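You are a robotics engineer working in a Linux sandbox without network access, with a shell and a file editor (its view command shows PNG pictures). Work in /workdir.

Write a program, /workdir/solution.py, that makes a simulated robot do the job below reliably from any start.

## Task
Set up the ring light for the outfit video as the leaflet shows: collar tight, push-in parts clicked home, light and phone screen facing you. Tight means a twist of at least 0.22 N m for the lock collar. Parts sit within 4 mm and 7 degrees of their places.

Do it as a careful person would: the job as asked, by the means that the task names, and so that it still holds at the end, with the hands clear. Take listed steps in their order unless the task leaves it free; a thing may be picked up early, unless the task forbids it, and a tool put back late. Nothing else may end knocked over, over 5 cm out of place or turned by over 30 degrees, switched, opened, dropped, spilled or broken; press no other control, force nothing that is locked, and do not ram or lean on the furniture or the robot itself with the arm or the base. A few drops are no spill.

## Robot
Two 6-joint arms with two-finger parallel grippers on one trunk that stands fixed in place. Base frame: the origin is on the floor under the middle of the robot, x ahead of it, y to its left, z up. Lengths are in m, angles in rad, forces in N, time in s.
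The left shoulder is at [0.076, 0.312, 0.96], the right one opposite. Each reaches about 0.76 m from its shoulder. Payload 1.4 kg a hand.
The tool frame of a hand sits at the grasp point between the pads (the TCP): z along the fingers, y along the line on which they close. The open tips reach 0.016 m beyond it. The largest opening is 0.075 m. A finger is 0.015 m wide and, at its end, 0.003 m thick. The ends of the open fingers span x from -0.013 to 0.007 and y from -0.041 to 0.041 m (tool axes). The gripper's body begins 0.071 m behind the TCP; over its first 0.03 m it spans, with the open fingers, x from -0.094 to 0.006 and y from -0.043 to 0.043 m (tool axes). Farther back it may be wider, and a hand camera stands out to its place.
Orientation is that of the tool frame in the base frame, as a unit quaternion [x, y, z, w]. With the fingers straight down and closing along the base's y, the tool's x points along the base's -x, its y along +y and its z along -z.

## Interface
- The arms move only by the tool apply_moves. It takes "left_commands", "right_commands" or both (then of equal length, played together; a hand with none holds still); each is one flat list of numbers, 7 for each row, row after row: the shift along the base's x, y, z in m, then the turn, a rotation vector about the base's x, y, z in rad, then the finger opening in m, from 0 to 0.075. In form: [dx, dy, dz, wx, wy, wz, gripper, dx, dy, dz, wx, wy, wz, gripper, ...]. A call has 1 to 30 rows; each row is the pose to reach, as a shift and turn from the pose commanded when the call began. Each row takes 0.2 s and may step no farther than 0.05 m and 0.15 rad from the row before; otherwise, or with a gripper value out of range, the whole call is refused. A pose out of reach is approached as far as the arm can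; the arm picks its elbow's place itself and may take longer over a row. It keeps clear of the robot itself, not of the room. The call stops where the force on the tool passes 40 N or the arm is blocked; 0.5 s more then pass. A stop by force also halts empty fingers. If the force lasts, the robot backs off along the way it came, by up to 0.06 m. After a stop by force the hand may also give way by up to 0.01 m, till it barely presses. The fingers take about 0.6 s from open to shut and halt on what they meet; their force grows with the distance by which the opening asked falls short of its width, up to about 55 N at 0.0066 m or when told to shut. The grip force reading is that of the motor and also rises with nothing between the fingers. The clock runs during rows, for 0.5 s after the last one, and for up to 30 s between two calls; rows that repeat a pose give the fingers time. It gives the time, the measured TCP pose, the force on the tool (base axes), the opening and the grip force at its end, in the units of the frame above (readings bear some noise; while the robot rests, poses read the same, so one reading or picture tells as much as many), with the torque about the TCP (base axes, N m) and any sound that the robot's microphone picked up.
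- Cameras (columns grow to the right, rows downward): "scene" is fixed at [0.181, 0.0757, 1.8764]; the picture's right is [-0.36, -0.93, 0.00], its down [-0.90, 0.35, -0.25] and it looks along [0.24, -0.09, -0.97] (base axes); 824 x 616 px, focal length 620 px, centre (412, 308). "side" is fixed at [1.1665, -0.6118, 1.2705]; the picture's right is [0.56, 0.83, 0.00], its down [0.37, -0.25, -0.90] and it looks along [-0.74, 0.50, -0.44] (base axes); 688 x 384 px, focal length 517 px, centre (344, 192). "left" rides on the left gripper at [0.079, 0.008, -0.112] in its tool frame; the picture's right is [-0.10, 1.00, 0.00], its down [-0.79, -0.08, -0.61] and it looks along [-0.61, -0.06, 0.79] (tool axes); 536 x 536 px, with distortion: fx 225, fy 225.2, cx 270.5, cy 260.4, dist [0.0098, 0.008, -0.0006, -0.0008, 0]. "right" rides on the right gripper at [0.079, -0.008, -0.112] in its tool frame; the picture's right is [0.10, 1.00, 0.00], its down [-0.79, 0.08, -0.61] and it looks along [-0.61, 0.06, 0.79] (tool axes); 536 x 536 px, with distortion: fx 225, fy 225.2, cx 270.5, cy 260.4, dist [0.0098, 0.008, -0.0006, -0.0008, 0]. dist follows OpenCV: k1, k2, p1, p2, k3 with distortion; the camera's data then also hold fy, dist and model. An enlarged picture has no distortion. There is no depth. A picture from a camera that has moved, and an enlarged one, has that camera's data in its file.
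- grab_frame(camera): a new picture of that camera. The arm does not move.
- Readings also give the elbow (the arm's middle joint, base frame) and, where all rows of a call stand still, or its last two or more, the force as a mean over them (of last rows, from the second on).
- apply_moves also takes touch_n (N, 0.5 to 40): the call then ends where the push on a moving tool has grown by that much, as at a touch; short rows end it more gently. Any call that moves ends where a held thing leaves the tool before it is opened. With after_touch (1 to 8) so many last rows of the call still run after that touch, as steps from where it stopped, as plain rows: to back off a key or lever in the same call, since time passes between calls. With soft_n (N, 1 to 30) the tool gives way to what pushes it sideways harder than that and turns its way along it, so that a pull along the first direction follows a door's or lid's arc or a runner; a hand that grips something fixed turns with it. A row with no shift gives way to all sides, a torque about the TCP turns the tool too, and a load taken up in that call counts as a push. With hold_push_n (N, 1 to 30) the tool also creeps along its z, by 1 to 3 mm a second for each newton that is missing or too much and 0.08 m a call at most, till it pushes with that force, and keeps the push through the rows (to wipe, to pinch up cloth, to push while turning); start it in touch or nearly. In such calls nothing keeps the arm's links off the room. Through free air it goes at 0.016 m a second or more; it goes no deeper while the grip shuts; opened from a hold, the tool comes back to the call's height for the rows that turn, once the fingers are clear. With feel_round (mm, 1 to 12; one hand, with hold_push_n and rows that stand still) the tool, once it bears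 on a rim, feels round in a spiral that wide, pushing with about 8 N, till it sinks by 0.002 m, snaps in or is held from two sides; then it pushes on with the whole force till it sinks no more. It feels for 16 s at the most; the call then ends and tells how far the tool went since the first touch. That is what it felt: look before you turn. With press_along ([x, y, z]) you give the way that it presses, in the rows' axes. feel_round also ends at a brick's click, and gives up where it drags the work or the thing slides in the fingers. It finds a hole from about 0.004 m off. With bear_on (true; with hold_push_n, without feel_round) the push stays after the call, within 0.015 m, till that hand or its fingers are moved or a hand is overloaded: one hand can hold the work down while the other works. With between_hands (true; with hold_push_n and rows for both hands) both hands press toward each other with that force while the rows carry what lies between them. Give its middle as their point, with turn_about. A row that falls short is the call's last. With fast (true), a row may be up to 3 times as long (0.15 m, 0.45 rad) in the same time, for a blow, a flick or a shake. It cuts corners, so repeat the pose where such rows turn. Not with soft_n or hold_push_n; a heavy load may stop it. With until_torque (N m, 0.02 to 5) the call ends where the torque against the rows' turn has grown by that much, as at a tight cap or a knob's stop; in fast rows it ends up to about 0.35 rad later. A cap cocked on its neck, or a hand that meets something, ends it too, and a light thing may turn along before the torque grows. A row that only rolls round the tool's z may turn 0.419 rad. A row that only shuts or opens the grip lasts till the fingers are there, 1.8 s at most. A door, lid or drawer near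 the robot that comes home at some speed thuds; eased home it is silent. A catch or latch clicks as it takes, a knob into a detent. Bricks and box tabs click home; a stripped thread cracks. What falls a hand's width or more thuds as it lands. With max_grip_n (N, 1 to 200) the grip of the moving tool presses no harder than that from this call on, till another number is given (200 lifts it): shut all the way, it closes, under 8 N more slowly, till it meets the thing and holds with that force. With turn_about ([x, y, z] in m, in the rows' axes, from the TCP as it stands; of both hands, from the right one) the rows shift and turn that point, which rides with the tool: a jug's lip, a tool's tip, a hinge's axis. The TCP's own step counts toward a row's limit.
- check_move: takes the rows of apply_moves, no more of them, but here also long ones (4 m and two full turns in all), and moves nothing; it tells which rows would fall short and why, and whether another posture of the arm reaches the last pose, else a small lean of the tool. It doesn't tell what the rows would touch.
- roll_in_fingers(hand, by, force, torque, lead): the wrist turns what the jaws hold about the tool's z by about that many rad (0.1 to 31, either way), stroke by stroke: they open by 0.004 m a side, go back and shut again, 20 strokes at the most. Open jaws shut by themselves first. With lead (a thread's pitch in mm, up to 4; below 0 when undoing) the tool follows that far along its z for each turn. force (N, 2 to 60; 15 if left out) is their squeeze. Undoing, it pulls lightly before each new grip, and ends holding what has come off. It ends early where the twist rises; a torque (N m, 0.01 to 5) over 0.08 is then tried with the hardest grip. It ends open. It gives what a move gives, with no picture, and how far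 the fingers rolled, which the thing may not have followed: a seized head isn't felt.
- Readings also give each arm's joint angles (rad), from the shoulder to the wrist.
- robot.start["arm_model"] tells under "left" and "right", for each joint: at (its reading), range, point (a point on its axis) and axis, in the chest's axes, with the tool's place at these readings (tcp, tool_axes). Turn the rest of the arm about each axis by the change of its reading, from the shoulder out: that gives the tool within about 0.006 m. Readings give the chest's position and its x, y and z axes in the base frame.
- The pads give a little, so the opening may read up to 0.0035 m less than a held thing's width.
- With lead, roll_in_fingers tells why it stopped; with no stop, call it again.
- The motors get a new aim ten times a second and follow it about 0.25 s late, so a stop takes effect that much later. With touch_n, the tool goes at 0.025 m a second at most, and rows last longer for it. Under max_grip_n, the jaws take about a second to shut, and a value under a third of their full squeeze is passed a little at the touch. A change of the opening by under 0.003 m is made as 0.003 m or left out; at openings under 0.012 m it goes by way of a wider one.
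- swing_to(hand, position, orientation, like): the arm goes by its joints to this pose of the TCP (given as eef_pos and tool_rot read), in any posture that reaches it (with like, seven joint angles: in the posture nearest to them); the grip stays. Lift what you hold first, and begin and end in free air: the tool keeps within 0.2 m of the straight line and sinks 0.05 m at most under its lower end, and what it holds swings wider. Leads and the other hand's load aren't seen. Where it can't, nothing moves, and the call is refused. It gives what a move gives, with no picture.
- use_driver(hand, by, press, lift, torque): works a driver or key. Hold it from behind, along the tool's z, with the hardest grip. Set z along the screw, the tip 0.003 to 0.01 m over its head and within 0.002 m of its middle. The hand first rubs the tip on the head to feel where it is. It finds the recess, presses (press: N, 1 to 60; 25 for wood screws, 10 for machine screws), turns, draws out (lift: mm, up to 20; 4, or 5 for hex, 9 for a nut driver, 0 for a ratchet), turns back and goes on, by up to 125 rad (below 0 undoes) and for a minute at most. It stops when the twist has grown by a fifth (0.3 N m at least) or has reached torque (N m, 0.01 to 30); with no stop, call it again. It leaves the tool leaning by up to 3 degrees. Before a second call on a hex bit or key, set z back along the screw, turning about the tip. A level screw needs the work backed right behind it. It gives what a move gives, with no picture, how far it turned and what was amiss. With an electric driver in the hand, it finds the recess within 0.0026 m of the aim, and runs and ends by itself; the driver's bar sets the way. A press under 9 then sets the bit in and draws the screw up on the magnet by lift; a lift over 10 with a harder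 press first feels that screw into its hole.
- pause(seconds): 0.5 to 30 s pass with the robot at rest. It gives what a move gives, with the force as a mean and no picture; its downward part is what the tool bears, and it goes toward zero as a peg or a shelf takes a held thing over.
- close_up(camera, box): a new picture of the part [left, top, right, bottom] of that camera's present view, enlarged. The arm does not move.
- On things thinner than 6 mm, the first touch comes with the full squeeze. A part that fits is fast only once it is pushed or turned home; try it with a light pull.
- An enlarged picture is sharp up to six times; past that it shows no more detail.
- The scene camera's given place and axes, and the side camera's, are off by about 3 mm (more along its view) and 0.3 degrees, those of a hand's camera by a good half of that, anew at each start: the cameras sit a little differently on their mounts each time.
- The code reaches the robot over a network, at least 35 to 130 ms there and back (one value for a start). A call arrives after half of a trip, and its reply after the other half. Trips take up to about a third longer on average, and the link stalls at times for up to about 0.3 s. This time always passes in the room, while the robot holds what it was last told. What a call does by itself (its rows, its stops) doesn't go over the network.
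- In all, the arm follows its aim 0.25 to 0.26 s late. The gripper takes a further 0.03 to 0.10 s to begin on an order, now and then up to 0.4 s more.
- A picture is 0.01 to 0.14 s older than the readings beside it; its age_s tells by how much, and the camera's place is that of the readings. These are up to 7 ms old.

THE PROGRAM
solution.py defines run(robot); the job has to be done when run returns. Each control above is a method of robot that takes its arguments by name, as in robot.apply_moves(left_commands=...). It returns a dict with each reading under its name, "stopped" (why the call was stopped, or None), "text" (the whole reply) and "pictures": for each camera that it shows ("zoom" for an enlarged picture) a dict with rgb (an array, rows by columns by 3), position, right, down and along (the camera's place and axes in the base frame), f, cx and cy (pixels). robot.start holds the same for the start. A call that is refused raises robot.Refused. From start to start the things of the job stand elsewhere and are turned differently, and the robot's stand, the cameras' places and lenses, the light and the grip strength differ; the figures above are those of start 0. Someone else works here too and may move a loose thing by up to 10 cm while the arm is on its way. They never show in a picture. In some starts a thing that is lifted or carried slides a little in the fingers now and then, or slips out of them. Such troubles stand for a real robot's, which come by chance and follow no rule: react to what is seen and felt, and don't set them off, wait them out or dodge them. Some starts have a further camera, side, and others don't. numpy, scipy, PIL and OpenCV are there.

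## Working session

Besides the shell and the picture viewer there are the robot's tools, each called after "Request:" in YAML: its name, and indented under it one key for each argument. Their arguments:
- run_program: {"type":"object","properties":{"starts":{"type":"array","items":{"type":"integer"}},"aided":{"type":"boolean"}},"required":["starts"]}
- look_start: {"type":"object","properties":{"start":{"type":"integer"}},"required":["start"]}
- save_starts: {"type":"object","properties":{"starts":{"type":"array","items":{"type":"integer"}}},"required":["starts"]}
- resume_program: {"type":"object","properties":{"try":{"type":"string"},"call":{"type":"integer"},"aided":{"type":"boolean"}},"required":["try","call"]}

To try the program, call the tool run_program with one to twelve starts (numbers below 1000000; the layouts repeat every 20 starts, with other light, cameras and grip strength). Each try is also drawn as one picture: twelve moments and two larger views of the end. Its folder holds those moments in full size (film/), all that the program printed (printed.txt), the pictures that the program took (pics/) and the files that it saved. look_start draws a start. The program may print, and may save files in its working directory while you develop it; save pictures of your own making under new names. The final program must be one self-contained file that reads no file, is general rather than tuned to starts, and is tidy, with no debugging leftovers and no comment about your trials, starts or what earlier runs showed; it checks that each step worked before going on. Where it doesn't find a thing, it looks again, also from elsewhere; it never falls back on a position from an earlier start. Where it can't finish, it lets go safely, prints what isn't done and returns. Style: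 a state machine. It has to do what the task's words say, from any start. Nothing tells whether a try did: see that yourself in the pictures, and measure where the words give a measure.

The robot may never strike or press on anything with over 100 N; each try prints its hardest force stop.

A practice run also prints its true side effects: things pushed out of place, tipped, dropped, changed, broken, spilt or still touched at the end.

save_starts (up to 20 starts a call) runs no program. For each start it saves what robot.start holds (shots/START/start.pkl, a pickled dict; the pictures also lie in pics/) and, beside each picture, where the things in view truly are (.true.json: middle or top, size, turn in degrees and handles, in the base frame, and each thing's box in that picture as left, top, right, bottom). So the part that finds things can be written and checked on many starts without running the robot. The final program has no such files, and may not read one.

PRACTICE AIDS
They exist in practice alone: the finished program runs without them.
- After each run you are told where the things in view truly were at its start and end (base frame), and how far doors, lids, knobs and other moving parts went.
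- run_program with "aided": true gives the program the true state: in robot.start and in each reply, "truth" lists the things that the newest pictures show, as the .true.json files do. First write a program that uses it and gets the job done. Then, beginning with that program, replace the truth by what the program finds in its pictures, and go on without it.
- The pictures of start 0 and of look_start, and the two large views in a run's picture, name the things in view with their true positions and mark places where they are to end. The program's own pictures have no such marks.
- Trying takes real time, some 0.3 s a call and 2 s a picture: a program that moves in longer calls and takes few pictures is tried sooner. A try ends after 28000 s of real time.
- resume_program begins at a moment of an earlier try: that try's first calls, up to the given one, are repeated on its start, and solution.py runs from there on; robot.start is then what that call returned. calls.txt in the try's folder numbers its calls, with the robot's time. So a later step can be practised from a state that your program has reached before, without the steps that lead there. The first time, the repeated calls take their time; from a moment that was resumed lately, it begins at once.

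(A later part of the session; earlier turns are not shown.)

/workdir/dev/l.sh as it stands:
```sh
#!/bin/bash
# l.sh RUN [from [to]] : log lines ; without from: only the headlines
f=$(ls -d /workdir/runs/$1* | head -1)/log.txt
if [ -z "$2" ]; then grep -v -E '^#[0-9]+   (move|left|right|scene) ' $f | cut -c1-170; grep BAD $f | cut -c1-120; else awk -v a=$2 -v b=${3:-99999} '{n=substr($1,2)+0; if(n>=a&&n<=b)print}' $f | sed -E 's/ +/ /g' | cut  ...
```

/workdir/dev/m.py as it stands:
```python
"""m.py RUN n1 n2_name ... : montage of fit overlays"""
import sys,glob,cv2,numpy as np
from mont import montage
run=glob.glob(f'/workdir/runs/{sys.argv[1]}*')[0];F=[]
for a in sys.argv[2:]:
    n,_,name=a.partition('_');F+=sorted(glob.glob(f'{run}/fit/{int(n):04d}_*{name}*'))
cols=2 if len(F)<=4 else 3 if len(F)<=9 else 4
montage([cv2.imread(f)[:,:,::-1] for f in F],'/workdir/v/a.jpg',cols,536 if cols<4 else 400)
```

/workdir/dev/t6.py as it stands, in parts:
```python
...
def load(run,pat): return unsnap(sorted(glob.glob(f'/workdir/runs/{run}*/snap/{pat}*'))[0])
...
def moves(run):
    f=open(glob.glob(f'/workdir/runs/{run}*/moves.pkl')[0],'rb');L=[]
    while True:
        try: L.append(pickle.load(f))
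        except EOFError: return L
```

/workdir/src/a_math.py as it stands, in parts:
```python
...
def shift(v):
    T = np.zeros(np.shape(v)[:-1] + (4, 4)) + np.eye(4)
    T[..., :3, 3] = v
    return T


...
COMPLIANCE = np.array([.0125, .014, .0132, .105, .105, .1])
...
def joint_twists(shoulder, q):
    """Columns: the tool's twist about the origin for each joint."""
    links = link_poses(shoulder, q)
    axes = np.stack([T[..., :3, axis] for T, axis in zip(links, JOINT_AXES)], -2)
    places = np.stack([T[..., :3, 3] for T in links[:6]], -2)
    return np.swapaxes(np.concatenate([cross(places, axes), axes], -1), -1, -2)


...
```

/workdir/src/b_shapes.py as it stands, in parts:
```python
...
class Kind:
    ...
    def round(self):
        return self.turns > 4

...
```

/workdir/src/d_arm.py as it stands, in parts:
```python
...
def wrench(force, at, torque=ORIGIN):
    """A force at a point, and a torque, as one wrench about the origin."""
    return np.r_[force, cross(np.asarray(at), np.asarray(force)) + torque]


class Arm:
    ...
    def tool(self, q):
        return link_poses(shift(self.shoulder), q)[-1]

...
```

View /workdir/v/a.jpg

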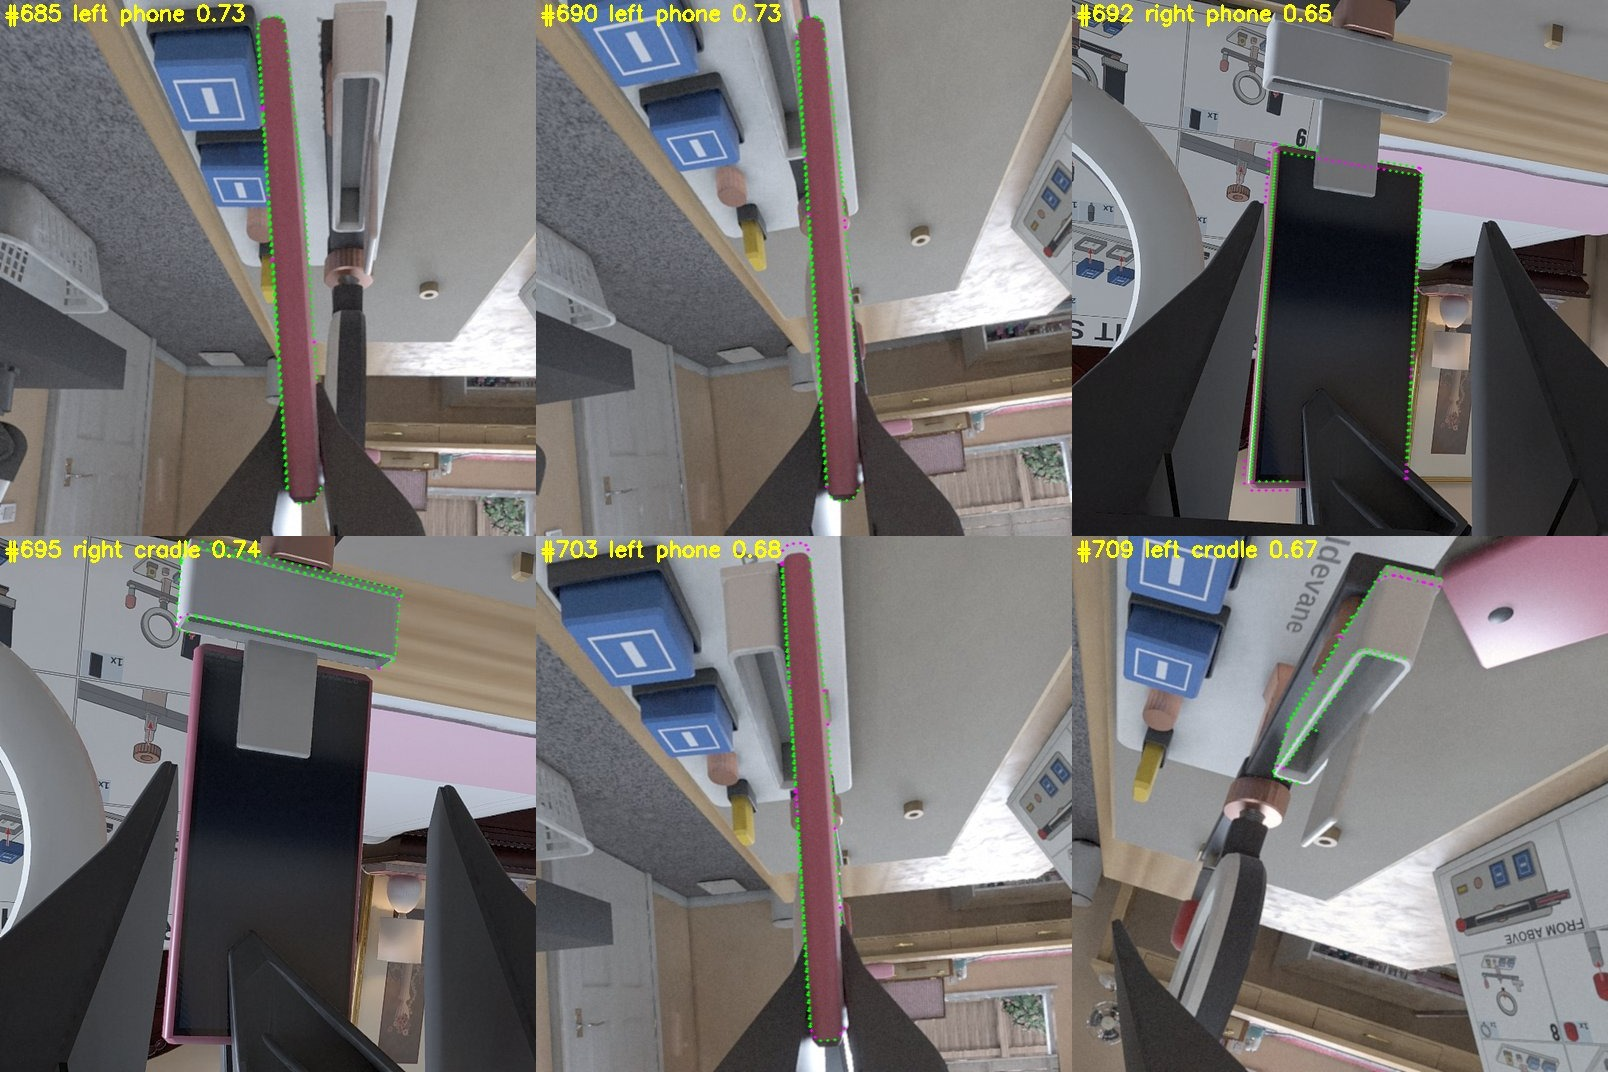

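```bash
cd /workdir/runs; grep -H -E 'SEATED phone|SEATED ring|SEATED micro|SEATED cradle' 02[2-7]*/log.txt | cut -c1-170; grep -B12 -A8 'SEATED phone' 024*/log.txt | cut -c1-190; python - <<'E'
import re
for l in open('/workdir/runs/027_start25/raw.txt'):
    n=int(l.split()[0][1:])
    if 704<=n<=710:
        print(n,[s.strip() for s in l.split('|') if s.strip().startswith(('left_joint','left_eef','left_ft_f','stop','heard','clock'))])
E
```

```text
022_start0/log.txt:#759 SEATED ring False [  1.34  46.24 111.96] tilt [0.   0.02 1.  ]
024_start0/log.txt:#807 SEATED phone False [-2.1   1.73 20.54] tilt [0.02 0.01 1.  ]
027_start21/log.txt:#512 SEATED cradle True True [-135.19   -0.82   10.47] tilt 2.1
027_start21/log.txt:#547 SEATED microphone True False [137.08   2.48  13.67] tilt 1.0
027_start21/log.txt:#560 SEATED microphone True True [135.88  -0.02  10.85] tilt 0.0
027_start21/log.txt:#633 SEATED ring light True True [  3.68  46.31 109.75] tilt 1.3
027_start21/log.txt:#669 SEATED phone True False [ 0.78  1.51 21.02] tilt 1.2
027_start21/log.txt:#683 SEATED phone True False [ 0.42  1.   18.54] tilt 1.4
027_start21/log.txt:#700 SEATED phone True False [ 0.72  1.25 16.28] tilt 2.2
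027_start25/log.txt:#511 SEATED cradle True True [-134.97   -0.82   12.48] tilt 1.7
027_start25/log.txt:#567 SEATED microphone True False [135.31   1.    12.98] tilt 0.5
027_start25/log.txt:#580 SEATED microphone True True [134.55   0.42   9.57] tilt 0.2
027_start25/log.txt:#653 SEATED ring light True False [  2.05  45.94 111.12] tilt 1.2
027_start25/log.txt:#668 SEATED ring light True True [  1.46  46.32 106.49] tilt 1.2
027_start25/log.txt:#712 SEATED phone False False [-8.04  9.71 12.78] tilt 1.9
#799   move left 4 ramp push at [479. -11. 957.] short [ 0.2 -1.   2. ] 0.9deg F [-1. -1.  4.] w7.9 push [-0. -0. -7.]
#800   move left 4 ramp push at [478. -12. 959.] short [-0.7 -1.3 -1.4] 0.4deg F [ 4. -2. -1.] w7.9 push [-0. -0. -1.]
#801   left cradle ok  q0.77 s0 n70 moved [1.9 0.9 1.4] 0.9deg err [ 1.   0.9 -1.5] cpu0.1
#801   left phone ok  q0.54 s1 n394 moved [-0.2  0.4  0.2] 0.6deg err [ 0.1  2.7 -3.6] cpu0.3
#801 HEIGHT [-0.72  1.31 -0.71  1.67 -3.15 -3.05]
#802   move left 6 ramp push at [477. -11. 953.] short [ 0.8 -1.3  6.9] 1.6deg F [ 4. -2. 10.] w7.9 push [ -0.  -0. -14.]
#803   move left 3 ramp push at [476.  -9. 951.] short [ 0.3 -3.5  9.1] 1.9deg F [-1. -1. 14.] w7.9 push [ -0.  -0. -19.]
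#804   move left 8 ramp push at [479. -13. 962.] short [-2.1  0.2 -4.7] 0.8deg F [-4.  1. -3.] w7.9 push [-0. -0. -1.]
#806   move left 8 line let_go at [ 482.   13. 1010.] short [-2.6  1.3 -2. ] 0.6deg F [-5.  1. -2.] w26.1
#806 STATE inspect 10 t 1216.7
#807   left cradle ok  q0.55 s2 n176 moved [-2.5 -1.8  1.3] 0.2deg err [ 0.8  0.9 -1.4] cpu0.2
#807   left phone ok  q0.59 s4 n499 moved [-1.5  2.3  3. ] 2.2deg err [3.7 2.1 0. ] cpu0.4
#807 SEATED phone False [-2.1   1.73 20.54] tilt [0.02 0.01 1.  ]
#807 PLAN phone left legs 1 price 6.5 w 0.008 tilt 40 -> 40 cpu0.0
#809   move left 34 travel grip at [ 476.   30. 1000.] short [ 1.5 -2.2  1.7] 0.6deg F [-5.  2. -3.] w26.1
#810   left phone ok  q0.72 s1 n489 moved [-2.1  1.4 -0. ] 1.1deg err [1.7 2.4 0.2] cpu0.2
#811   move left 5 line grip at [474.   5. 975.] short [0.2 0.7 0.6] 0.5deg F [3. 0. 2.] w26.1
#812   left phone ok  q0.72 s0 n473 moved [ 0.1  1.8 -0.2] 0.6deg err [1.7 2.5 0.1] cpu0.2
#813   move left 5 line grip at [473.  -9. 961.] short [ 0.3  0.2 -2. ] 0.2deg F [1. 1. 3.] w26.1
#813   settle [ 0.38  0.16 -2.61 -2.44  1.22  2.35] [0 1 0 0 0 1] [0.   5.42 0.   0.   0.   3.04]
#814   move left 2 settle grip at [472.  -9. 958.] short [ 0.5 -0.3  0.6] 0.1deg F [-1.  1. -0.] w26.1
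704 ['left_eef_pos: [0.5173, -0.0202, 0.9497]', 'left_ft_force: [7.8, -1.0, 15.4]', 'left_joint angles: [0.44, 0.841, 0.0, 0.913, 0.881, 0.766, -0.941]']
705 ['left_eef_pos: [0.5173, -0.0193, 0.9492]', 'left_ft_force: [4.5, -0.4, 14.3]', 'left_joint angles: [0.44, 0.827, 0.0, 0.939, 0.859, 0.775, -0.927]']
706 ['left_eef_pos: [0.5174, -0.0207, 0.9559]', 'left_ft_force: [-0.6, 1.2, -4.2]', 'left_joint angles: [0.44, 0.84, 0.0, 0.895, 0.897, 0.761, -0.946]']
707 ['left_eef_pos: [0.4825, -0.0173, 0.9485]', 'left_ft_force: [4.7, -0.2, 0.6]', 'left_joint angles: [0.445, 0.841, 0.0, 0.908, 1.025, 0.702, -0.901]']
708 ['left_eef_pos: [0.4514, 0.0239, 0.9762]', 'left_ft_force: [-9.4, 2.0, -2.5]', 'left_joint angles: [0.374, 0.86, 0.0, 0.77, 1.41, 0.614, -1.005]']
710 ['left_eef_pos: [0.2399, 0.4673, 1.123]', 'left_ft_force: [1.4, 1.6, 2.4]', 'left_joint angles: [-0.75, -0.243, 0.0, 1.473, 1.405, 1.567, -0.007]']
```

```bash
cd /workdir/runs; grep -E '^ *70[3-8]\b' 027_start25/calls.txt | cut -c1-700; grep -E '^#70[5-8] ' 027_start25/raw.txt | cut -c1-1300 | sed 's/right_[a-z_ ]*: [^|]*| //g'; cat 027_start*/raw.txt | grep -o 'heard: [a-z ,]*' | sort | uniq -c; cat ../dev/t6.py
```

```text
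703 1178.6 s close_up
704 1180.9 s apply_moves
705 1182.1 s apply_moves
706 1184.0 s apply_moves
707 1185.4 s apply_moves
708 1187.8 s apply_moves
#705 apply_moves clock: 1182.1 | left_eef_pos: [0.5173, -0.0193, 0.9492] | left_tool_rot: [0.64, 0.628, -0.307, 0.318] | left_ft_force: [4.5, -0.4, 14.3] | left_ft_torque: [0.05, -0.34, 0.0] | left_width: 0.0079 | left_grasp_force: 50.9 | left_joint angles: [0.44, 0.827, 0.0, 0.939, 0.859, 0.775, -0.927] | left_elbow: [0.254, 0.209, 1.139] | left joints allow a turn about the tool's z of: [1.047, -2.967]
#706 apply_moves clock: 1184.0 | left_eef_pos: [0.5174, -0.0207, 0.9559] | left_tool_rot: [0.644, 0.621, -0.311, 0.32] | left_ft_force: [-0.6, 1.2, -4.2] | left_ft_torque: [-0.15, -0.56, 0.09] | left_width: 0.0079 | left_grasp_force: 51.4 | left_joint angles: [0.44, 0.84, 0.0, 0.895, 0.897, 0.761, -0.946] | left_elbow: [0.2559, 0.208, 1.1361] | left joints allow a turn about the tool's z of: [1.047, -2.967]
#707 apply_moves clock: 1185.4 | left_eef_pos: [0.4825, -0.0173, 0.9485] | left_tool_rot: [0.616, 0.65, -0.366, 0.256] | left_ft_force: [4.7, -0.2, 0.6] | left_mean force: [2.9, -0.26, 0.37] | left_ft_torque: [0.05, -0.07, -0.01] | left_width: 0.0259 | left_grasp_force: 0.0 | left_joint angles: [0.445, 0.841, 0.0, 0.908, 1.025, 0.702, -0.901] | left_elbow: [0.2557, 0.2072, 1.136] | left joints allow a turn about the tool's z of: [1.047, -2.967]
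#708 apply_moves clock: 1187.8 | left_eef_pos: [0.4514, 0.0239, 0.9762] | left_tool_rot: [0.582, 0.67, -0.422, 0.185] | left_ft_force: [-9.4, 2.0, -2.5] | left_ft_torque: [0.0, -0.08, 0.0] | left_width: 0.0259 | left_grasp_force: 0.0 | left_joint angles: [0.374, 0.86, 0.0, 0.77, 1.41, 0.614, -1.005] | left_elbow: [0.2649, 0.22, 1.1318] | left joints allow a turn about the tool's z of: [1.047, -3.142]
     17 heard: snap
      1 heard: thud 
from off import *
import glob
def load(run,pat): return unsnap(sorted(glob.glob(f'/workdir/runs/{run}*/snap/{pat}*'))[0])
if __name__=='__main__':
    for n in ('s0044','s0046','s0064','s0066'):
        w=load('012_start1',n)[0];print(n,w.right.q,w.left.q)
    A,_=load('012_start0','r0302');w=A.world;p=A.part;seat=A.seat
    P=Planner(w,p,seat.pose()@p.kind.symmetries,seat.depth+.03);print(p.pose(),(inv(w.board.pose())@p.pose())[:3,3],np.isfinite(P.costs).sum(1),len(P.grips))
    for c in np.flatnonzero(np.isfinite(P.costs[0])): P.check(0,c)
    print(np.isfinite(P.costs[0]).sum(),P.costs[0].min())
    for c in np.flatnonzero(np.isfinite(P.costs[1])): P.check(1,c)
    print(np.isfinite(P.costs[1]).sum(),P.costs[1].min())
def moves(run):
    f=open(glob.glob(f'/workdir/runs/{run}*/moves.pkl')[0],'rb');L=[]
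    while True:
        try: L.append(pickle.load(f))
        except EOFError: return L
```

```bash
cd /workdir/dev; cat > t14.py <<'E'
from t6 import *
import re,ast
def raws(run):
    R={}
    for l in open(glob.glob(f'/workdir/runs/{run}*/raw.txt')[0]):
        n=int(l.split()[0][1:]);d={}
        for s in l.split('|')[1:]:
            k,_,v=s.strip().partition(': ')
            try: d[k]=np.array(ast.literal_eval(v))
            except Exception: d[k]=v
        R[n]=d
    return R
if __name__=='__main__':
  rows=[]
  for run in ('027_start21','027_start25','027_start20'):
    R=raws(run);M=moves(run);A,_=load(run,'r0000');w=A.world
    for side in ('left','right'):
        arm=getattr(w,side);m=[x for x in M if x[1]==side]
        for a,b in zip(m,m[1:]):
            n,_,free,q0,aim0,drag0,path,q,drag=a
            if abs(b[3]-q).max()>.002 or any(k in R for k in range(n+1,b[0])): continue
            r=R[n];F,T=r[side+'_ft_force'],r[side+'_ft_torque'];tool=arm.tool(q)
            tau=wrench(F,tool[:3,3],T)@joint_twists(shift(arm.shoulder),q)
            rows.append((run,n,free,b[4]-q,-tau*COMPLIANCE,drag,r[side+'_width'],q))
  for name,sel in (('free',lambda r:r[2]),('contact',lambda r:not r[2])):
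    S=[r for r in rows if sel(r)];a=np.array([r[3] for r in S]);b=np.array([r[4] for r in S])
    print(name,len(S),'aim-q sd',a.std(0)*1e3,'read sd',b.std(0)*1e3,'diff mean',(a-b).mean(0)*1e3,'sd',(a-b).std(0)*1e3,'mad',np.median(abs(a-b),0)*1.48e3,'slope',(a*b).sum(0)/(a*a).sum(0))
  for r in rows:
    if abs(r[3]-r[4]).max()>.08: print(r[0][-2:],r[1],r[2],(r[3]*1e3).round(),((r[4]-r[3])*1e3).round())
E
python t14.py | head -70
```

```text
free 246 aim-q sd [ 2.21 13.73  4.97  6.33  7.24  4.48] read sd [ 4.89  7.5  10.69 72.12 16.95 11.65] diff mean [ 0.52  5.27  2.56  5.37 -2.14  0.83] sd [ 4.9  12.97 10.11 72.72 16.07 11.7 ] mad [ 3.75 16.65  8.97 63.89 13.19  8.53] slope [0.49 0.16 0.68 0.25 0.76 0.52]
contact 130 aim-q sd [ 3.77 41.79 21.71 60.92 47.93 17.05] read sd [ 6.78 43.6  25.42 90.45 53.31 19.08] diff mean [ 0.98  1.73 -3.1  -9.7  -5.87  4.56] sd [ 5.81 10.39 14.87 59.8  21.12 16.71] mad [ 4.68 10.05 10.59 47.5  15.54  9.59] slope [1.   0.99 1.05 1.15 1.   0.6 ]
21 485 True [-3. 15.  6. -6. -7. -5.] [  -6.  -24.  -30. -122.   37.  -12.]
21 487 True [-3. 15. -6. -6. -7.  5.] [  1. -17.  -8. -93.   9. -14.]
21 489 True [ 3. 15. -6. -6.  7.  5.] [  -0.  -19.  -11. -102.  -16.  -12.]
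21 500 True [  3. -18.   5.  -7.   8.   5.] [ -5.  18.   6. 106.  -2.   6.]
21 507 False [ 1. 60. 49. 33.  3.  3.] [ -1. -12. -31. -86.  -7. -10.]
21 508 False [ 3. 95. 79. 42.  6.  1.] [ -9.  43.  11. 134.   6.   3.]
21 612 True [ -3. -24.   1. -23. -11.  -2.] [  1.  22.  12. 139.   4. -19.]
21 613 True [ -2. -16.  -2. -19.   4.  -0.] [  1.  12.  11. 111. -12. -15.]
21 623 True [ -2.   9.  -9. -12.  -7.   5.] [ -3. -27. -11. -89.  17.   6.]
21 625 False [  0. -23.  -8.   1.  -7.   4.] [  3.  30.  29. 146. -12. -20.]
21 646 True [ -3. -27.   1. -15.   1.  -5.] [ -7.  24.  10. 133.  29. -20.]
21 647 True [ -2. -18.  -2. -16.   5.  -5.] [  3.  -1. -19. -85.   6.  17.]
21 657 True [ -2. -27.  -2. -13.  17.  -3.] [ -5.  18.   7.  89.  12. -13.]
21 659 False [  0. -18.  -0. -18.  15.  -0.] [-12.  13.  10. 112.  25. -19.]
21 663 False [  4.  89.  66.  67. -58.  -4.] [-13.  13.   5.  92.  -4.  -5.]
21 676 False [ -0.  30.  17.  25. -21.   0.] [ -3.   2.  13.  89.  22. -18.]
21 679 False [  1. 134.  56. 112. -88.   1.] [ -1.  19.  26. -86.  -5.   8.]
21 92 True [  1. -17.   3.  -2.  -4.  -5.] [  0.   1. -24. -95.  -1.  17.]
21 94 True [  1. -17.   3.  -2.  -4.  -3.] [  3.  19.  14. 123. -10.  -7.]
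21 96 False [  2.  61.  27. -49.   7.  -1.] [  -8.  -15.  -26. -133.   29.   21.]
21 146 True [ 3. 16. -7.  6. -7.  6.] [  0.  -9.   2. -83.  25. -18.]
21 189 True [ 3. 16.  7. -6. -8.  5.] [ -5. -16. -23. -81.  17.  13.]
21 271 True [ 1.  6.  3.  9. -9. -2.] [  2. -11. -18. -98.  -9.  12.]
21 282 True [-3. 16. -7.  6. -8. -5.] [   2.  -28.  -14. -140.    4.    5.]
21 319 True [-3. 16. -7.  6. -8. -5.] [   8.  -27.  -12. -169.  -13.   -6.]
21 320 True [-1.  8. -4.  6. -4. -2.] [   7.  -20.  -15. -158.  -19.   -7.]
21 321 True [-1.  8. -7.  3. -4.  5.] [  -1.  -18.   -9. -145.    2.  -19.]
21 329 True [ -3. -22.   4.  -7.  -9.   5.] [  2.  21.   4.  80.   9. -14.]
21 352 True [-3. 16. -7.  6. -8. -5.] [  -5.  -30.  -27. -247.   27.  -20.]
21 354 True [ 3. 16. -7. -6. -8.  5.] [   4.  -27.  -15. -151.  -15.   -3.]
21 370 False [-3. 16. -0. -2. -2. -3.] [  -2.  -21.  -19. -123.   19.   -0.]
21 437 True [  3. -18.   7.  -5.   7.   4.] [-4. 22.  5. 94. -3. 10.]
21 451 True [ 3. 18.  7. -5. -6.  4.] [ -4. -13. -15. -88.  -1. -12.]
21 459 True [  3. -18.   7.  -5.  -7.  -4.] [ -6.  18.   5. 106.  15.  16.]
21 479 False [-7.  0.  0.  1. -1. 59.] [  3.  15.  22. 131.   2. -20.]
25 503 False [  3.  12.  14. -15.  -7.   3.] [  4.  14.  10. 115. -13.  12.]
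25 643 True [ -1. -16.  -3. -24.  -8.  -2.] [ -13.  -19.  -31. -122.   37.   21.]
25 677 True [ -2. -15.   6.  -7.   6.  -5.] [-14.  21.  17. 152.  32. -27.]
25 678 True [ 2. -7.  3. -4.  6. -2.] [  9.  -6. -23. -89.  -7.  19.]
25 686 True [ -2. -25.  -1. -15.   7.  -6.] [-22.  33.  28. 263.  51. -32.]
25 687 True [ -1. -26.  -4. -21.   9.   6.] [-10.  29.  16. 137.  21. -23.]
25 688 True [ -1. -18.  -1. -16.   9.   6.] [  4. -10. -23. -86.   5.  -2.]
25 697 True [  1. -26.  -1.  -7.  19.  -3.] [-25.  34.  27. 255.  63. -61.]
25 698 True [  1. -26.  -1.  -7.  19.  -3.] [-19.  21.  14. 182.  63. -53.]
25 699 True [  1. -26.  -4.  -7.  19.  -5.] [-31.   6.  14. 228. 114. -72.]
25 700 False [ -4. -13.  16. -38.  -0.   2.] [-26.  18.  10. 268. 103. -69.]
25 701 False [ -3.  38. -18.  64. -38.   1.] [-19.   1.  65. 213.  89. -83.]
25 704 False [  -6.  102.   16.  119. -109.   15.] [-20.  18.  74. 201.  81. -84.]
25 705 False [  -6.  114.    7.  169. -148.   30.] [-10.  -3.  71.  76.  86. -78.]
25 49 True [-3.  8.  3. -5. -6. -5.] [  -3.  -17.  -19. -114.   20.   -9.]
25 63 True [-3. 15. -6. -6. -7. -5.] [  3. -24. -12. -97.  -2.  13.]
25 71 True [ 3. 14.  5. -5.  7. -5.] [ -8. -18. -21. -91.  15.  -4.]
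25 84 True [-3. 15. -6. -6. -7. -5.] [   5.  -21.  -10. -101.    3.    6.]
25 105 True [-3. 15.  6. -7. -7. -5.] [  4. -10.   7.  95.  -4.   3.]
25 107 True [ -1. -16.   3.   3.   3.  -3.] [  2.  24.  25. 198.  -2.   7.]
25 157 True [ 3. 16. -6. -7.  7.  5.] [  1. -19.  -7. -83.  -6. -10.]
25 270 True [ 3. 16.  6. -8.  7. -5.] [  -3.  -23.  -24. -124.   -3.  -12.]
25 275 True [  0. -18.  -7.   9.   1.  -0.] [-3. 15. 15. 84. 14.  4.]
25 284 True [ -1. -10.   2.  -6.   3.   5.] [  2.  13.  14. 107.  -5. -10.]
25 303 True [ 3. 17.  6. -8. -7. -5.] [  -3.  -29.  -31. -206.   11.  -11.]
25 304 True [ 1.  8. -6. -4. -7. -2.] [ -0. -15.  -5. -87.   2.  -5.]
25 317 True [ -1. -15.  -0.  -4.   8.   2.] [ 0. 15. 11. 99. -7. 15.]
25 351 False [ -5.  19.   5. -12.  -1.  -7.] [ 11.  -6.  17. 132. -16.  11.]
25 390 True [-2. 17.  6. -8. -7. -5.] [  1.  -8.  15. 144.   9.  22.]
25 397 True [-2. 17.  4.  7. -7. -5.] [  0. -14. -13. -98.   8. -11.]
25 451 True [ -2. -17.   4.  -9.  -7.  -5.] [  0.  27.  24. 212.   3.  42.]
25 465 True [ 2. 17.  3. -7. -7. -5.] [  -2.  -25.  -21. -109.   -0.  -13.]
25 466 True [ 1.  8. -3. -3. -4.  5.] [ -0. -15. -10. -83.  -2. -18.]
```

```bash
cd /workdir/dev; cat > t15.py <<'E'
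from t6 import *
import sys
rows=[]
for run in sys.argv[1:]:
    M=moves(run)
    for side in ('left','right'):
        m=[x for x in M if x[1]==side]
        for a,b in zip(m,m[1:]):
            n,_,free,q0,aim0,drag0,path,q,drag=b
            if free: rows.append((run,n,a[2],q-path[-1],min(path[:,2].min(),q0[2]),len(path),path[-1,2]))
for name,sel in (('in step, bent',lambda r:r[2] and r[4]>.85),('in step, stretched',lambda r:r[2] and r[4]<=.85),('after contact',lambda r:not r[2])):
    S=[r for r in rows if sel(r)];a=np.array([r[3] for r in S])*1e3
    print(name,len(S),'mad',np.median(abs(a),0)*1.48,'p99',np.percentile(abs(a),98,axis=0))
    for r in S:
        if abs(r[3]).max()>.03: print('   ',r[0][-2:],r[1],(r[3]*1e3).round(),'q3 %.2f %.2f'%(r[4],r[6]),r[5])
E
python t15.py 027_start20 027_start21 027_start25 | head -90
```

```text
in step, bent 571 mad [2.83 4.52 7.4  7.4  3.09 3.48] p99 [12.22 18.69 28.98 26.75 14.96 13.32]
    20 21 [ -4.  20. -51.  17.   9.   3.] q3 1.05 1.05 18
    20 23 [ -3. -14.  39. -29.   6.  -9.] q3 0.99 0.99 26
    20 265 [ -1. -21.  34. -28.   2.  10.] q3 1.50 1.50 28
    20 64 [  5.  16. -34.  32.  10.  -4.] q3 0.95 1.41 39
    20 106 [ -9.  35. -40.  23.  -8. -13.] q3 1.51 2.03 15
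    20 225 [  3.  15. -42.  24.   3.  -3.] q3 1.39 1.63 24
    20 355 [ 31.   4. -18.  15.  21.   9.] q3 1.44 1.50 24
    21 333 [  3.   2. -25.  39.   6.  -1.] q3 1.50 1.94 22
    21 338 [ -6. -19.  31. -25.  -9.  -3.] q3 1.50 1.50 22
    21 182 [  1.  -4. -17.  31.   6. -12.] q3 1.76 2.18 8
    25 343 [ -1. -15.  32. -23. -13.  -2.] q3 1.10 1.10 27
    25 631 [ -2.  13. -42.  33. -10.   9.] q3 1.00 1.00 18
    25 57 [ -8.  -4. -27.  30.  -5. -11.] q3 0.87 1.51 8
    25 120 [ -6.  -9. -15.  32. -12.   2.] q3 1.41 1.89 21
    25 151 [ -0.  16. -27.  37.  -3.  -5.] q3 1.36 1.36 16
    25 656 [  7. -19.  43. -17.   4.   8.] q3 0.97 0.97 34
    25 671 [  1.   6. -30.  17.   7.   2.] q3 1.09 1.50 30
in step, stretched 57 mad [ 2.26 10.36 23.03 14.8   4.77  4.14] p99 [ 8.37 28.79 50.44 51.84 12.88 21.97]
    20 301 [  3.  14. -32.  24.   5.   0.] q3 0.79 0.80 2
    21 610 [  5.  28. -64.  41.  -0.  12.] q3 0.83 0.83 18
    21 644 [ -1.  17. -39.  14.  -5.  -6.] q3 0.82 0.82 19
    21 146 [ -2.  15. -32.  13.  -6.  -3.] q3 0.59 0.59 6
    21 321 [ -2.   4. -32.  11.  -3.   2.] q3 0.55 0.55 2
    21 324 [  1.  29. -52.  38.   0.   1.] q3 0.50 0.50 6
    21 484 [  0.   7. -30.  10.  -4.   3.] q3 0.80 1.70 21
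    21 528 [ -5. -16. -11.  32.  -2. -12.] q3 0.74 2.57 38
    25 684 [  2.  23. -40.   5.  -4.   2.] q3 0.40 0.40 21
    25 686 [ -1.  23. -17.  53.  -1.  -8.] q3 0.34 0.66 5
    25 687 [  0. -29. -19. -31.   0.  -1.] q3 0.64 0.64 2
    25 688 [  2.   0.  39. -71.  -9.  29.] q3 0.62 0.69 2
    25 78 [ -8.  16. -32.  18.   0.  -3.] q3 0.79 0.79 22
after contact 83 mad [2.2  5.4  6.65 6.67 1.8  4.81] p99 [ 9.53 13.75 33.35 35.33 13.42 12.37]
    21 632 [ -0. -11.  13. -35.  -5.   4.] q3 1.10 1.21 8
    21 682 [ -5.  13.  39.  -7. -15.  -6.] q3 0.90 0.90 8
    21 699 [ -2.  17.  30.   1. -10.   4.] q3 0.87 0.87 8
    25 708 [-15.  -4.  48. 123.  67. -26.] q3 0.72 0.72 8
    25 52 [  0.   5.  19. -37.   1.   4.] q3 0.82 0.86 8
```

```bash
cd /workdir/runs; grep -A14 '^#814' 024*/log.txt | tail -14| cut -c1-190; grep -h -B3 -A1 snap 02[1-7]*/log.txt | grep -E 'SAYS|push' | grep -A1 SAYS | grep push | sed 's/at \[[^]]*\]//' | cut -c1-150; grep -n -i -E 'phone' 027_start21/printed.txt | tail -3 | cut -c1-600
```

```text
#814   move left 2 settle grip at [472.  -9. 958.] short [ 0.5 -0.3  0.6] 0.1deg F [-1.  1. -0.] w26.1
#814   settle [ 0.74 -0.11  0.54 -4.9  -2.55  2.95] [0 0 0 0 0 1] [0.   0.   0.   0.   0.   5.57]
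#816   move left 4 ramp push at [472.  -8. 955.] short [ 0.2 -0.9 -0.4] 0.3deg F [-3.  1.  2.] w7.9 push [-0. -0. -7.]
#817   move left 4 ramp push at [473.  -7. 952.] short [-0.7 -0.9  2. ] 0.5deg F [-1.  0. 14.] w7.9 push [ -0.  -0. -14.]
#818 SAYS ['heard: snap']
#818   move left 4 ramp push at [471.  -7. 949.] short [ 1.4 -1.7  4.6] 0.8deg F [ 2. -0. 19.] w7.9 push [ -0.  -0. -20.]
#819   move left 8 ramp push at [473.  -9. 958.] short [-1.6 -0.5 -3.9] 0.7deg F [ 2. -1. -1.] w7.9 push [-0. -0. -1.]
#821   move left 8 line let_go at [ 476.   24. 1001.] short [-2.9  1.7 -1.5] 0.9deg F [ 4. -1.  1.] w26.1
#821 PRESSED True
#724   move right 4 push press  short [5.2 0.3 4.1] 1.2deg F [ 1. -0. 11.] w0.7 push [ -0.  -0. -14.]
#769   move right 4 push press  short [ 2.  -1.5  4. ] 0.8deg F [-2. -2. 14.] w31.4 push [ -0.  -0. -14.]
#803   move left 4 push insert  short [ 2.1 -2.2  5.8] 1.0deg F [ 1. -1. 12.] w7.9 push [ -0.  -0. -14.]
#800   move left 4 push press  short [ 3.  -0.2  9.5] 1.2deg F [ 0. -2. 20.] w27.1 push [ -0.  -0. -20.] {'hold_push_n': np.float64(20.0), 'press_alon
#816   move left 4 ramp push  short [ 0.2 -0.9 -0.4] 0.3deg F [-3.  1.  2.] w7.9 push [-0. -0. -7.]
#818   move left 4 ramp push  short [ 1.4 -1.7  4.6] 0.8deg F [ 2. -0. 19.] w7.9 push [ -0.  -0. -20.]
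#149   move right 4 ramp push  short [-0.3  0.8  1.2] 0.3deg F [-3. -0. 15.] w39.2 push [ -0.  -0. -14.]
#208   move right 4 ramp push  short [-0.3 -1.9  2.1] 0.5deg F [-0.  3. 22.] w49.4 push [ -0.  -0. -20.]
#285   move right 4 ramp push  short [1.7 1.2 3.2] 0.3deg F [-1.  2. 16.] w24.6 push [ -0.  -0. -20.]
#100   move right 4 ramp push  short [0.6 1.7 2.7] 0.6deg F [-1. -0. 21.] w39.3 push [ -0.  -0. -20.]
#134   move right 4 ramp push  short [ 2.8 -3.6  2.8] 0.9deg F [-1.  2. 22.] w49.3 push [ -0.  -0. -20.]
#304   move right 6 ramp push  short [1.  0.2 3.1] 0.3deg F [-1. -0. 17.] w24.7 push [ -0.  -0. -14.]
#508   move left 4 ramp push  short [2.3 1.4 7.6] 1.0deg F [ 4. -2. 20.] w27.0 push [ -0.  -0. -20.]
#556   move right 4 ramp push  short [0.5 1.7 3.9] 0.9deg F [-4. -1. 21.] w20.6 push [ -0.  -0. -20.]
#593   move right 6 ramp push  short [2.  1.1 5.9] 0.7deg F [-2.  1. 14.] w34.7 push [ -0.  -0. -14.]
#629   move left 6 ramp push  short [ 0.6 -1.4  8.1] 1.5deg F [-1.  2. 11.] w31.8 push [ -0.  -0. -12.]
#180   move right 4 ramp push  short [1.  5.  5.1] 1.3deg F [ 1. -3. 21.] w49.3 push [ -0.  -0. -20.]
#211   move right 4 ramp push  short [-0.7  0.7  2.2] 0.1deg F [ 2. -1. 21.] w49.3 push [ -0.  -0. -20.]
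#291   move right 4 ramp push  short [-1.2  0.3  1.3] 0.5deg F [ 1.  1. 17.] w24.8 push [ -0.  -0. -20.]
#507   move left 6 ramp push  short [ 2.5 -0.7  6.4] 0.9deg F [-2.  2. 14.] w27.0 push [ -0.  -0. -14.]
#576   move right 4 ramp push  short [0.2 0.2 4. ] 0.5deg F [ 0. -1. 22.] w20.9 push [ -0.  -0. -20.]
#612   move right 6 ramp push  short [-0.9 -0.3  1.7] 0.2deg F [-0. -0. 16.] w34.9 push [ -0.  -0. -14.]
#664   move right 4 ramp push  short [ 2.8 -0.6  6.3] 1.1deg F [ 1. -1. 18.] w31.3 push [ -0.  -0. -20.]
1:The stand is set up, but the phone did not click.
```

```bash
cd /workdir/dev; python m.py 027_start21 662_phone 669_phone 683_phone 700_phone 714_phone 710_cradle; ls ../runs/027_start21/film
```

```text
00_0s.png
01_39s.png
02_90s.png
03_132s.png
04_193s.png
05_273s.png
06_437s.png
07_608s.png
08_760s.png
09_888s.png
10_1094s.png
11_1218s.png
```

View /workdir/v/a.jpg

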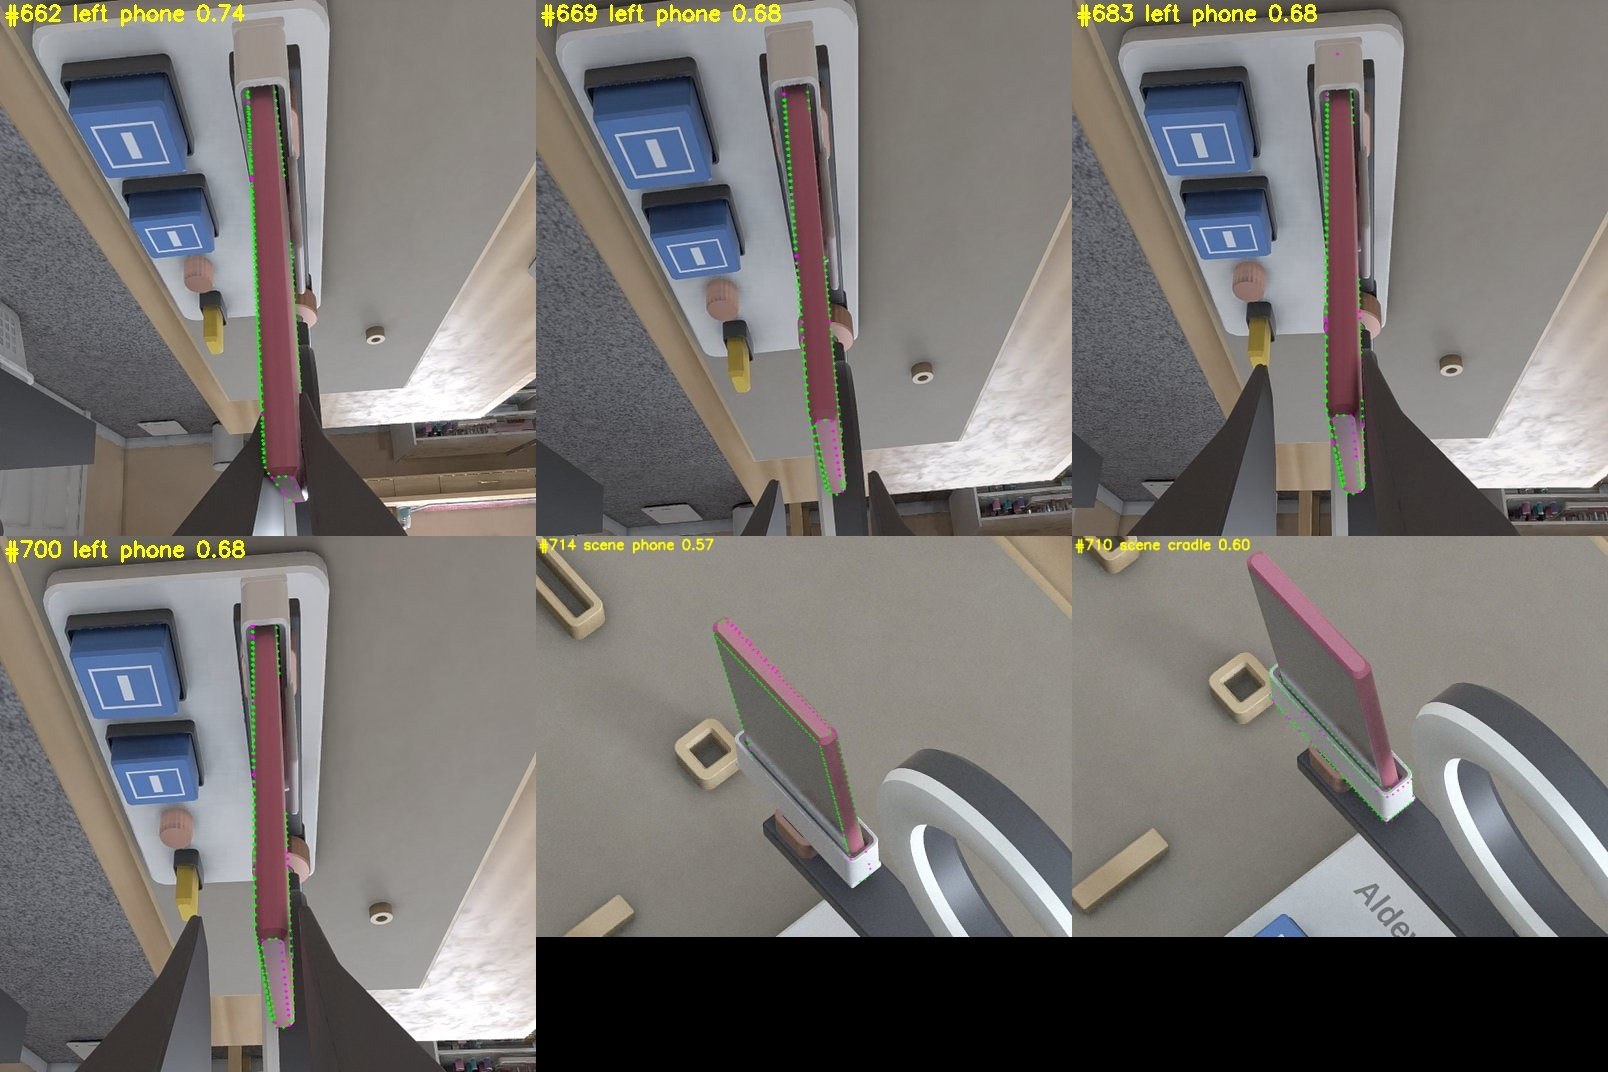

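```bash
cd /workdir/dev; ./l.sh 027_start20 290 364 | cut -c1-170 | grep -v settle | head -75; python m.py 027_start20 313_cross 319_cross 320_cross 331_cross 350_cross 351_cross; ls ../runs/027_start20/fit | tail -32 | tr '\n' ' '
```

```text
#290 STATE fetch crossbar t 440.5 wall 481
#291 move right 16 travel park at [ 238. -462. 1120.] short [-0.8 -2.9 -1.2] 0.2deg F [ 0. 1. -2.] w42.6
#292 move left 16 travel visit at [381. 216. 854.] short [ 0.4 2.1 -1.3] 0.9deg F [-1. 1. 3.] w75.0
#293 guises 0.34/0.62/0.34/2 0.48/0.68/0.40/3 0.48/0.69/0.40/2 0.48/0.70/0.42/3 0.40/0.34/-0.06/177 0.40/0.33/-0.07/177 0.34/0.64/0.36/3
#293 left crossbar ok q0.71 s0 n503 moved [ 0. 0.1 -0. ] 0.2deg err [-1.3 1.3 -1. ] cpu0.2
#293 PLAN crossbar right legs 1 price 5.3 w 0.032 tilt 37 -> 40 cpu0.1
#294 move left 16 travel park at [ 235. 457. 1117.] short [-1.3 -2. -1.1] 0.8deg F [2. 1. 2.] w75.0
#296 move right 31 travel grip at [400. 168. 786.] short [3.4 5.1 4. ] 1.5deg F [-4. -4. 1.] w49.6
#297 right crossbar ok q0.65 s1 n534 moved [ 3. -1.4 0.7] 1.3deg err [ 1.1 -0. 0.1] cpu0.4
#298 move right 5 line grip at [410. 195. 769.] short [-2.5 -0.9 -2.1] 0.7deg F [-5. -8. 1.] w49.6
#299 right crossbar ok q0.66 s2 n520 moved [-2.8 2.3 -0. ] 0.4deg err [-0.1 1.2 0. ] cpu0.4
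#300 move right 6 line grip at [408. 208. 752.] short [-1.9 1. -2.8] 0.5deg F [-3. -4. 0.] w49.6
#303 move right 6 line take at [406. 209. 772.] short [ 1.9 2.2 10. ] 0.6deg F [-4. -5. -2.] w31.6
#304 right crossbar ok q0.57 s1 n258 moved [2. 0.7 2.2] 0.7deg err [0.3 0.4 1.3] cpu0.4
#304 STATE insert crossbar t 471.6 wall 505
#305 move right 23 travel line_up at [ 484. -119. 908.] short [-1.9 -5.7 -7. ] 0.6deg F [ 3. 0. -2.] w31.6
#306 right base ok q0.58 s0 n35 moved [0.2 0.9 0.6] 0.2deg err [0.3 1.4 1.1] cpu0.1
#306 right crossbar ok q0.47 s0 n244 moved [-0.1 -0.4 -0. ] 0.3deg err [1. 0. 0.1] cpu0.3
#307 move right 7 line line_up at [ 483. -127. 880.] short [-0.7 0. -0.5] 0.5deg F [ 0. -0. 0.] w31.6
#308 right base ok q0.66 s0 n60 moved [ 0.4 -0.3 -0.1] 0.1deg err [0.3 1.3 1.1] cpu0.1
#308 right crossbar ok q0.50 s0 n260 moved [-0. -0. 0.] 0.2deg err [ 0.4 0.2 -0.8] cpu0.2
#308 DOUBT 2.064318499632473
#309 move left 22 travel watcher at [350. -91. 942.] short [ 1.6 -1.7 -0.7] 0.5deg F [-0. 0. 2.] w75.0
#310 left base ok q0.67 s1 n253 moved [ 1.8 -0.6 1.2] 0.2deg err [0.6 1.2 1.1] cpu0.1
#310 left crossbar ok q0.69 s1 n508 moved [ 0.2 0.3 -1.2] 0.4deg err [ 2.4 1. -0.9] cpu0.1
#311 move right 4 line line_up at [ 480. -128. 874.] short [2.7 0.9 0. ] 0.3deg F [-0. -1. -1.] w31.6
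#312 right base ok q0.64 s0 n61 moved [-0.3 0.5 0.1] 0.1deg err [0.6 1.2 1.2] cpu0.1
#312 right crossbar ok q0.48 s0 n262 moved [-0. 0.1 0. ] 0.1deg err [ 0.9 1.2 -1.7] cpu0.1
#313 left base ok q0.67 s0 n243 moved [-0. -0.1 0.1] 0.0deg err [0.6 1.2 1.2] cpu0.1
#313 left crossbar ok q0.71 s1 n501 moved [ 1. -0.2 0.2] 0.1deg err [ 1.2 1.2 -0.3] cpu0.1
#314 move left 22 travel park at [ 237. 455. 1117.] short [-2.7 0.4 -2.4] 1.2deg F [ 1. -1. -1.] w75.0
#316 move right 22 line insert at [ 483. -127. 816.] short [-0.5 -0.7 -1.1] 0.3deg F [0. 0. 0.] w31.6
#317 move right 4 ramp push at [ 483. -128. 813.] short [0.3 0.1 1.4] 0.3deg F [-2. -1. 8.] w31.6 push [-0. -0. -7.]
#318 move right 4 ramp push at [ 483. -127. 815.] short [ 0.6 -1.4 0.1] 0.2deg F [-2. 0. -2.] w31.6 push [-0. -0. -1.]
#319 right base ok q0.64 s1 n228 moved [-0.1 1.3 0.1] 0.1deg err [0.6 1.4 1.1] cpu0.2
#319 right crossbar BAD q0.38 s0 n124 moved [0. 0.1 0.3] 0.8deg err [0.7 0.7 0.1] cpu0.2
#320 right crossbar BAD q0.38 s0 n154 moved [-0.3 -1.4 0.8] 2.8deg err [0.8 0.7 0.2] cpu0.4
#320 SETBACK the crossbar is not in the fingers in ['insert', 'insert', 'check_hold']
#320 STATE recover crossbar t 502.1 wall 546
#322 move right 8 line get_clear at [ 482. -127. 863.] short [ 0.5 -0.1 2. ] 0.3deg F [ 1. 0. -3.] w31.6
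#323 right crossbar ok q0.49 s0 n245 moved [-0. -0.6 0.2] 0.1deg err [0.7 0.8 0.8] cpu0.4
#323 STATE survey crossbar t 506.6 wall 552
#324 move right 24 travel park at [ 239. -463. 1123.] short [-0.6 -2. -3.7] 0.2deg F [ 0. -0. -1.] w31.6
#325 scene base ok q0.68 s1 n479 moved [-0.3 -0.1 0.9] 0.1deg err [0.2 1.1 1.3] cpu0.2
#326 scene ring light ok q0.52 s0 n382 moved [ 0. -0. -0.3] 0.0deg err [-0.6 3.3 0.1] cpu0.3
#327 scene phone ok q0.62 s0 n464 moved [-0. -0.1 0.2] 0.1deg err [ 0.3 3. -0. ] cpu0.3
#328 scene cradle ok q0.69 s0 n442 moved [-0.1 -0. -0.5] 0.0deg err [-0.6 2.3 -0.6] cpu0.1
#329 scene collar ok q0.59 s0 n355 moved [0.1 0.2 0.4] 0.6deg err [1.3 2.6 0.7] cpu0.1
#330 scene windshield ok q0.72 s0 n250 moved [0. 0. 0.2] 0.9deg err [1.3 2.3 0.6] cpu0.1
#331 scene microphone ok q0.58 s0 n231 moved [0. 0. 0.2] 0.2deg err [0.6 1.6 1.2] cpu0.2
#331 STATE carry_on crossbar t 512.7 wall 566
#331 PLAN crossbar right legs 1 price 0.8 w 0.0316 tilt 29 -> 41 cpu0.0
#331 STATE insert crossbar t 512.7 wall 566
#333 move right 39 travel line_up at [ 480. -133. 893.] short [3.2 2.8 4. ] 0.5deg F [-5. -1. -2.] w31.6
#334 right base ok q0.70 s0 n33 moved [0.9 1.1 0.9] 0.3deg err [0.3 1.2 1.3] cpu0.0
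#334 right crossbar ok q0.46 s0 n218 moved [-0. 0.1 -0.1] 0.1deg err [ 0.6 0.9 -1.2] cpu0.3
#335 move right 5 line line_up at [ 486. -128. 882.] short [-3.2 0.5 -2.9] 0.3deg F [-1. -1. 0.] w31.6
#337 right base ok q0.66 s0 n59 moved [-0. 0.1 0.2] 0.1deg err [0.4 1.2 1.3] cpu0.1
#337 right crossbar ok q0.49 s0 n255 moved [ 0. -0. -0.] 0.1deg err [ 1. 1.1 -0.6] cpu0.3
#337 DOUBT 2.534616302835772
#338 move left 22 travel watcher at [350. -91. 935.] short [ 1.3 -1.6 5.8] 1.7deg F [-1. 3. 0.] w75.0
#339 left base ok q0.68 s0 n260 moved [-0.5 -0.8 -0.2] 0.0deg err [0.3 1.1 1.3] cpu0.1
#339 left crossbar ok q0.70 s0 n499 moved [0.1 0.1 0.2] 0.4deg err [ 2.2 2.1 -1.5] cpu0.1
#340 move right 3 line line_up at [ 483. -127. 873.] short [-1.3 1.4 0.4] 0.2deg F [0. 1. 1.] w31.6
#341 right base ok q0.65 s0 n62 moved [ 0.2 -0.3 -0.3] 0.0deg err [0.4 1.2 1.3] cpu0.1
#341 right crossbar ok q0.49 s0 n260 moved [ 0. -0. 0.] 0.1deg err [ 0.7 0.5 -0.9] cpu0.1
#342 left base ok q0.68 s2 n252 moved [ 0.1 -0.3 1. ] 0.1deg err [0.4 1.1 1.3] cpu0.1
#342 left crossbar ok q0.69 s1 n505 moved [0.6 0.6 0.5] 0.1deg err [ 0.8 0.9 -0.7] cpu0.1
#343 move left 22 travel park at [ 236. 454. 1119.] short [-1.2 2.2 -4.7] 1.7deg F [ 1. -2. -2.] w75.0
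#347 move right 22 line insert at [ 484. -128. 818.] short [ 0.1 0.3 -2.3] 0.1deg F [-0. 0. -0.] w31.6
#348 move right 4 ramp push at [ 483. -129. 813.] short [0.4 0.9 1.6] 0.4deg F [-1. -0. 7.] w31.6 push [-0. -0. -7.]
#349 move right 4 ramp push at [ 484. -128. 815.] short [ 0.1 0. -0.3] 0.2deg F [ 4. 1. -2.] w31.6 push [-0. -0. -1.]
#350 right base ok q0.64 s0 n235 moved [0.2 0.1 0.5] 0.1deg err [0.3 1.2 1.3] cpu0.2
#350 right crossbar BAD q0.35 s0 n141 moved [ 0. 0.2 -0. ] 0.9deg err [0.6 1.6 0. ] cpu0.2
#351 right crossbar BAD q0.37 s0 n151 moved [-0.2 -1.5 0.8] 2.7deg err [0.6 1.6 0. ] cpu0.4
0319_base.jpg 0319_crossbar.jpg 0320_crossbar.jpg 0323_crossbar.jpg 0325_base.jpg 0326_ring_light.jpg 0327_phone.jpg 0328_cradle.jpg 0329_collar.jpg 0330_windshield.jpg 0331_microphone.jpg 0334_base.jpg 0334_crossbar.jpg 0337_base.jpg 0337_crossbar.jpg 0339_base.jpg 0339_crossbar.jpg 0341_base.jpg 0341_crossbar.jpg 0342_base.jpg 0342_crossbar.jpg 0350_base.jpg 0350_crossbar.jpg 0351_crossbar.jpg 0354_crossbar.jpg 0356_base.jpg 0357_ring_light.jpg 0358_phone.jpg 0359_cradle.jpg 0360_collar.jpg 0361_windshield.jpg 0362_microphone.jpg 
```

```bash
cd /workdir/dev; python m.py 027_start20 304_cross 308_cross 310_cross 319_cross 319_base 320_cross
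```

```text
(no output)
```

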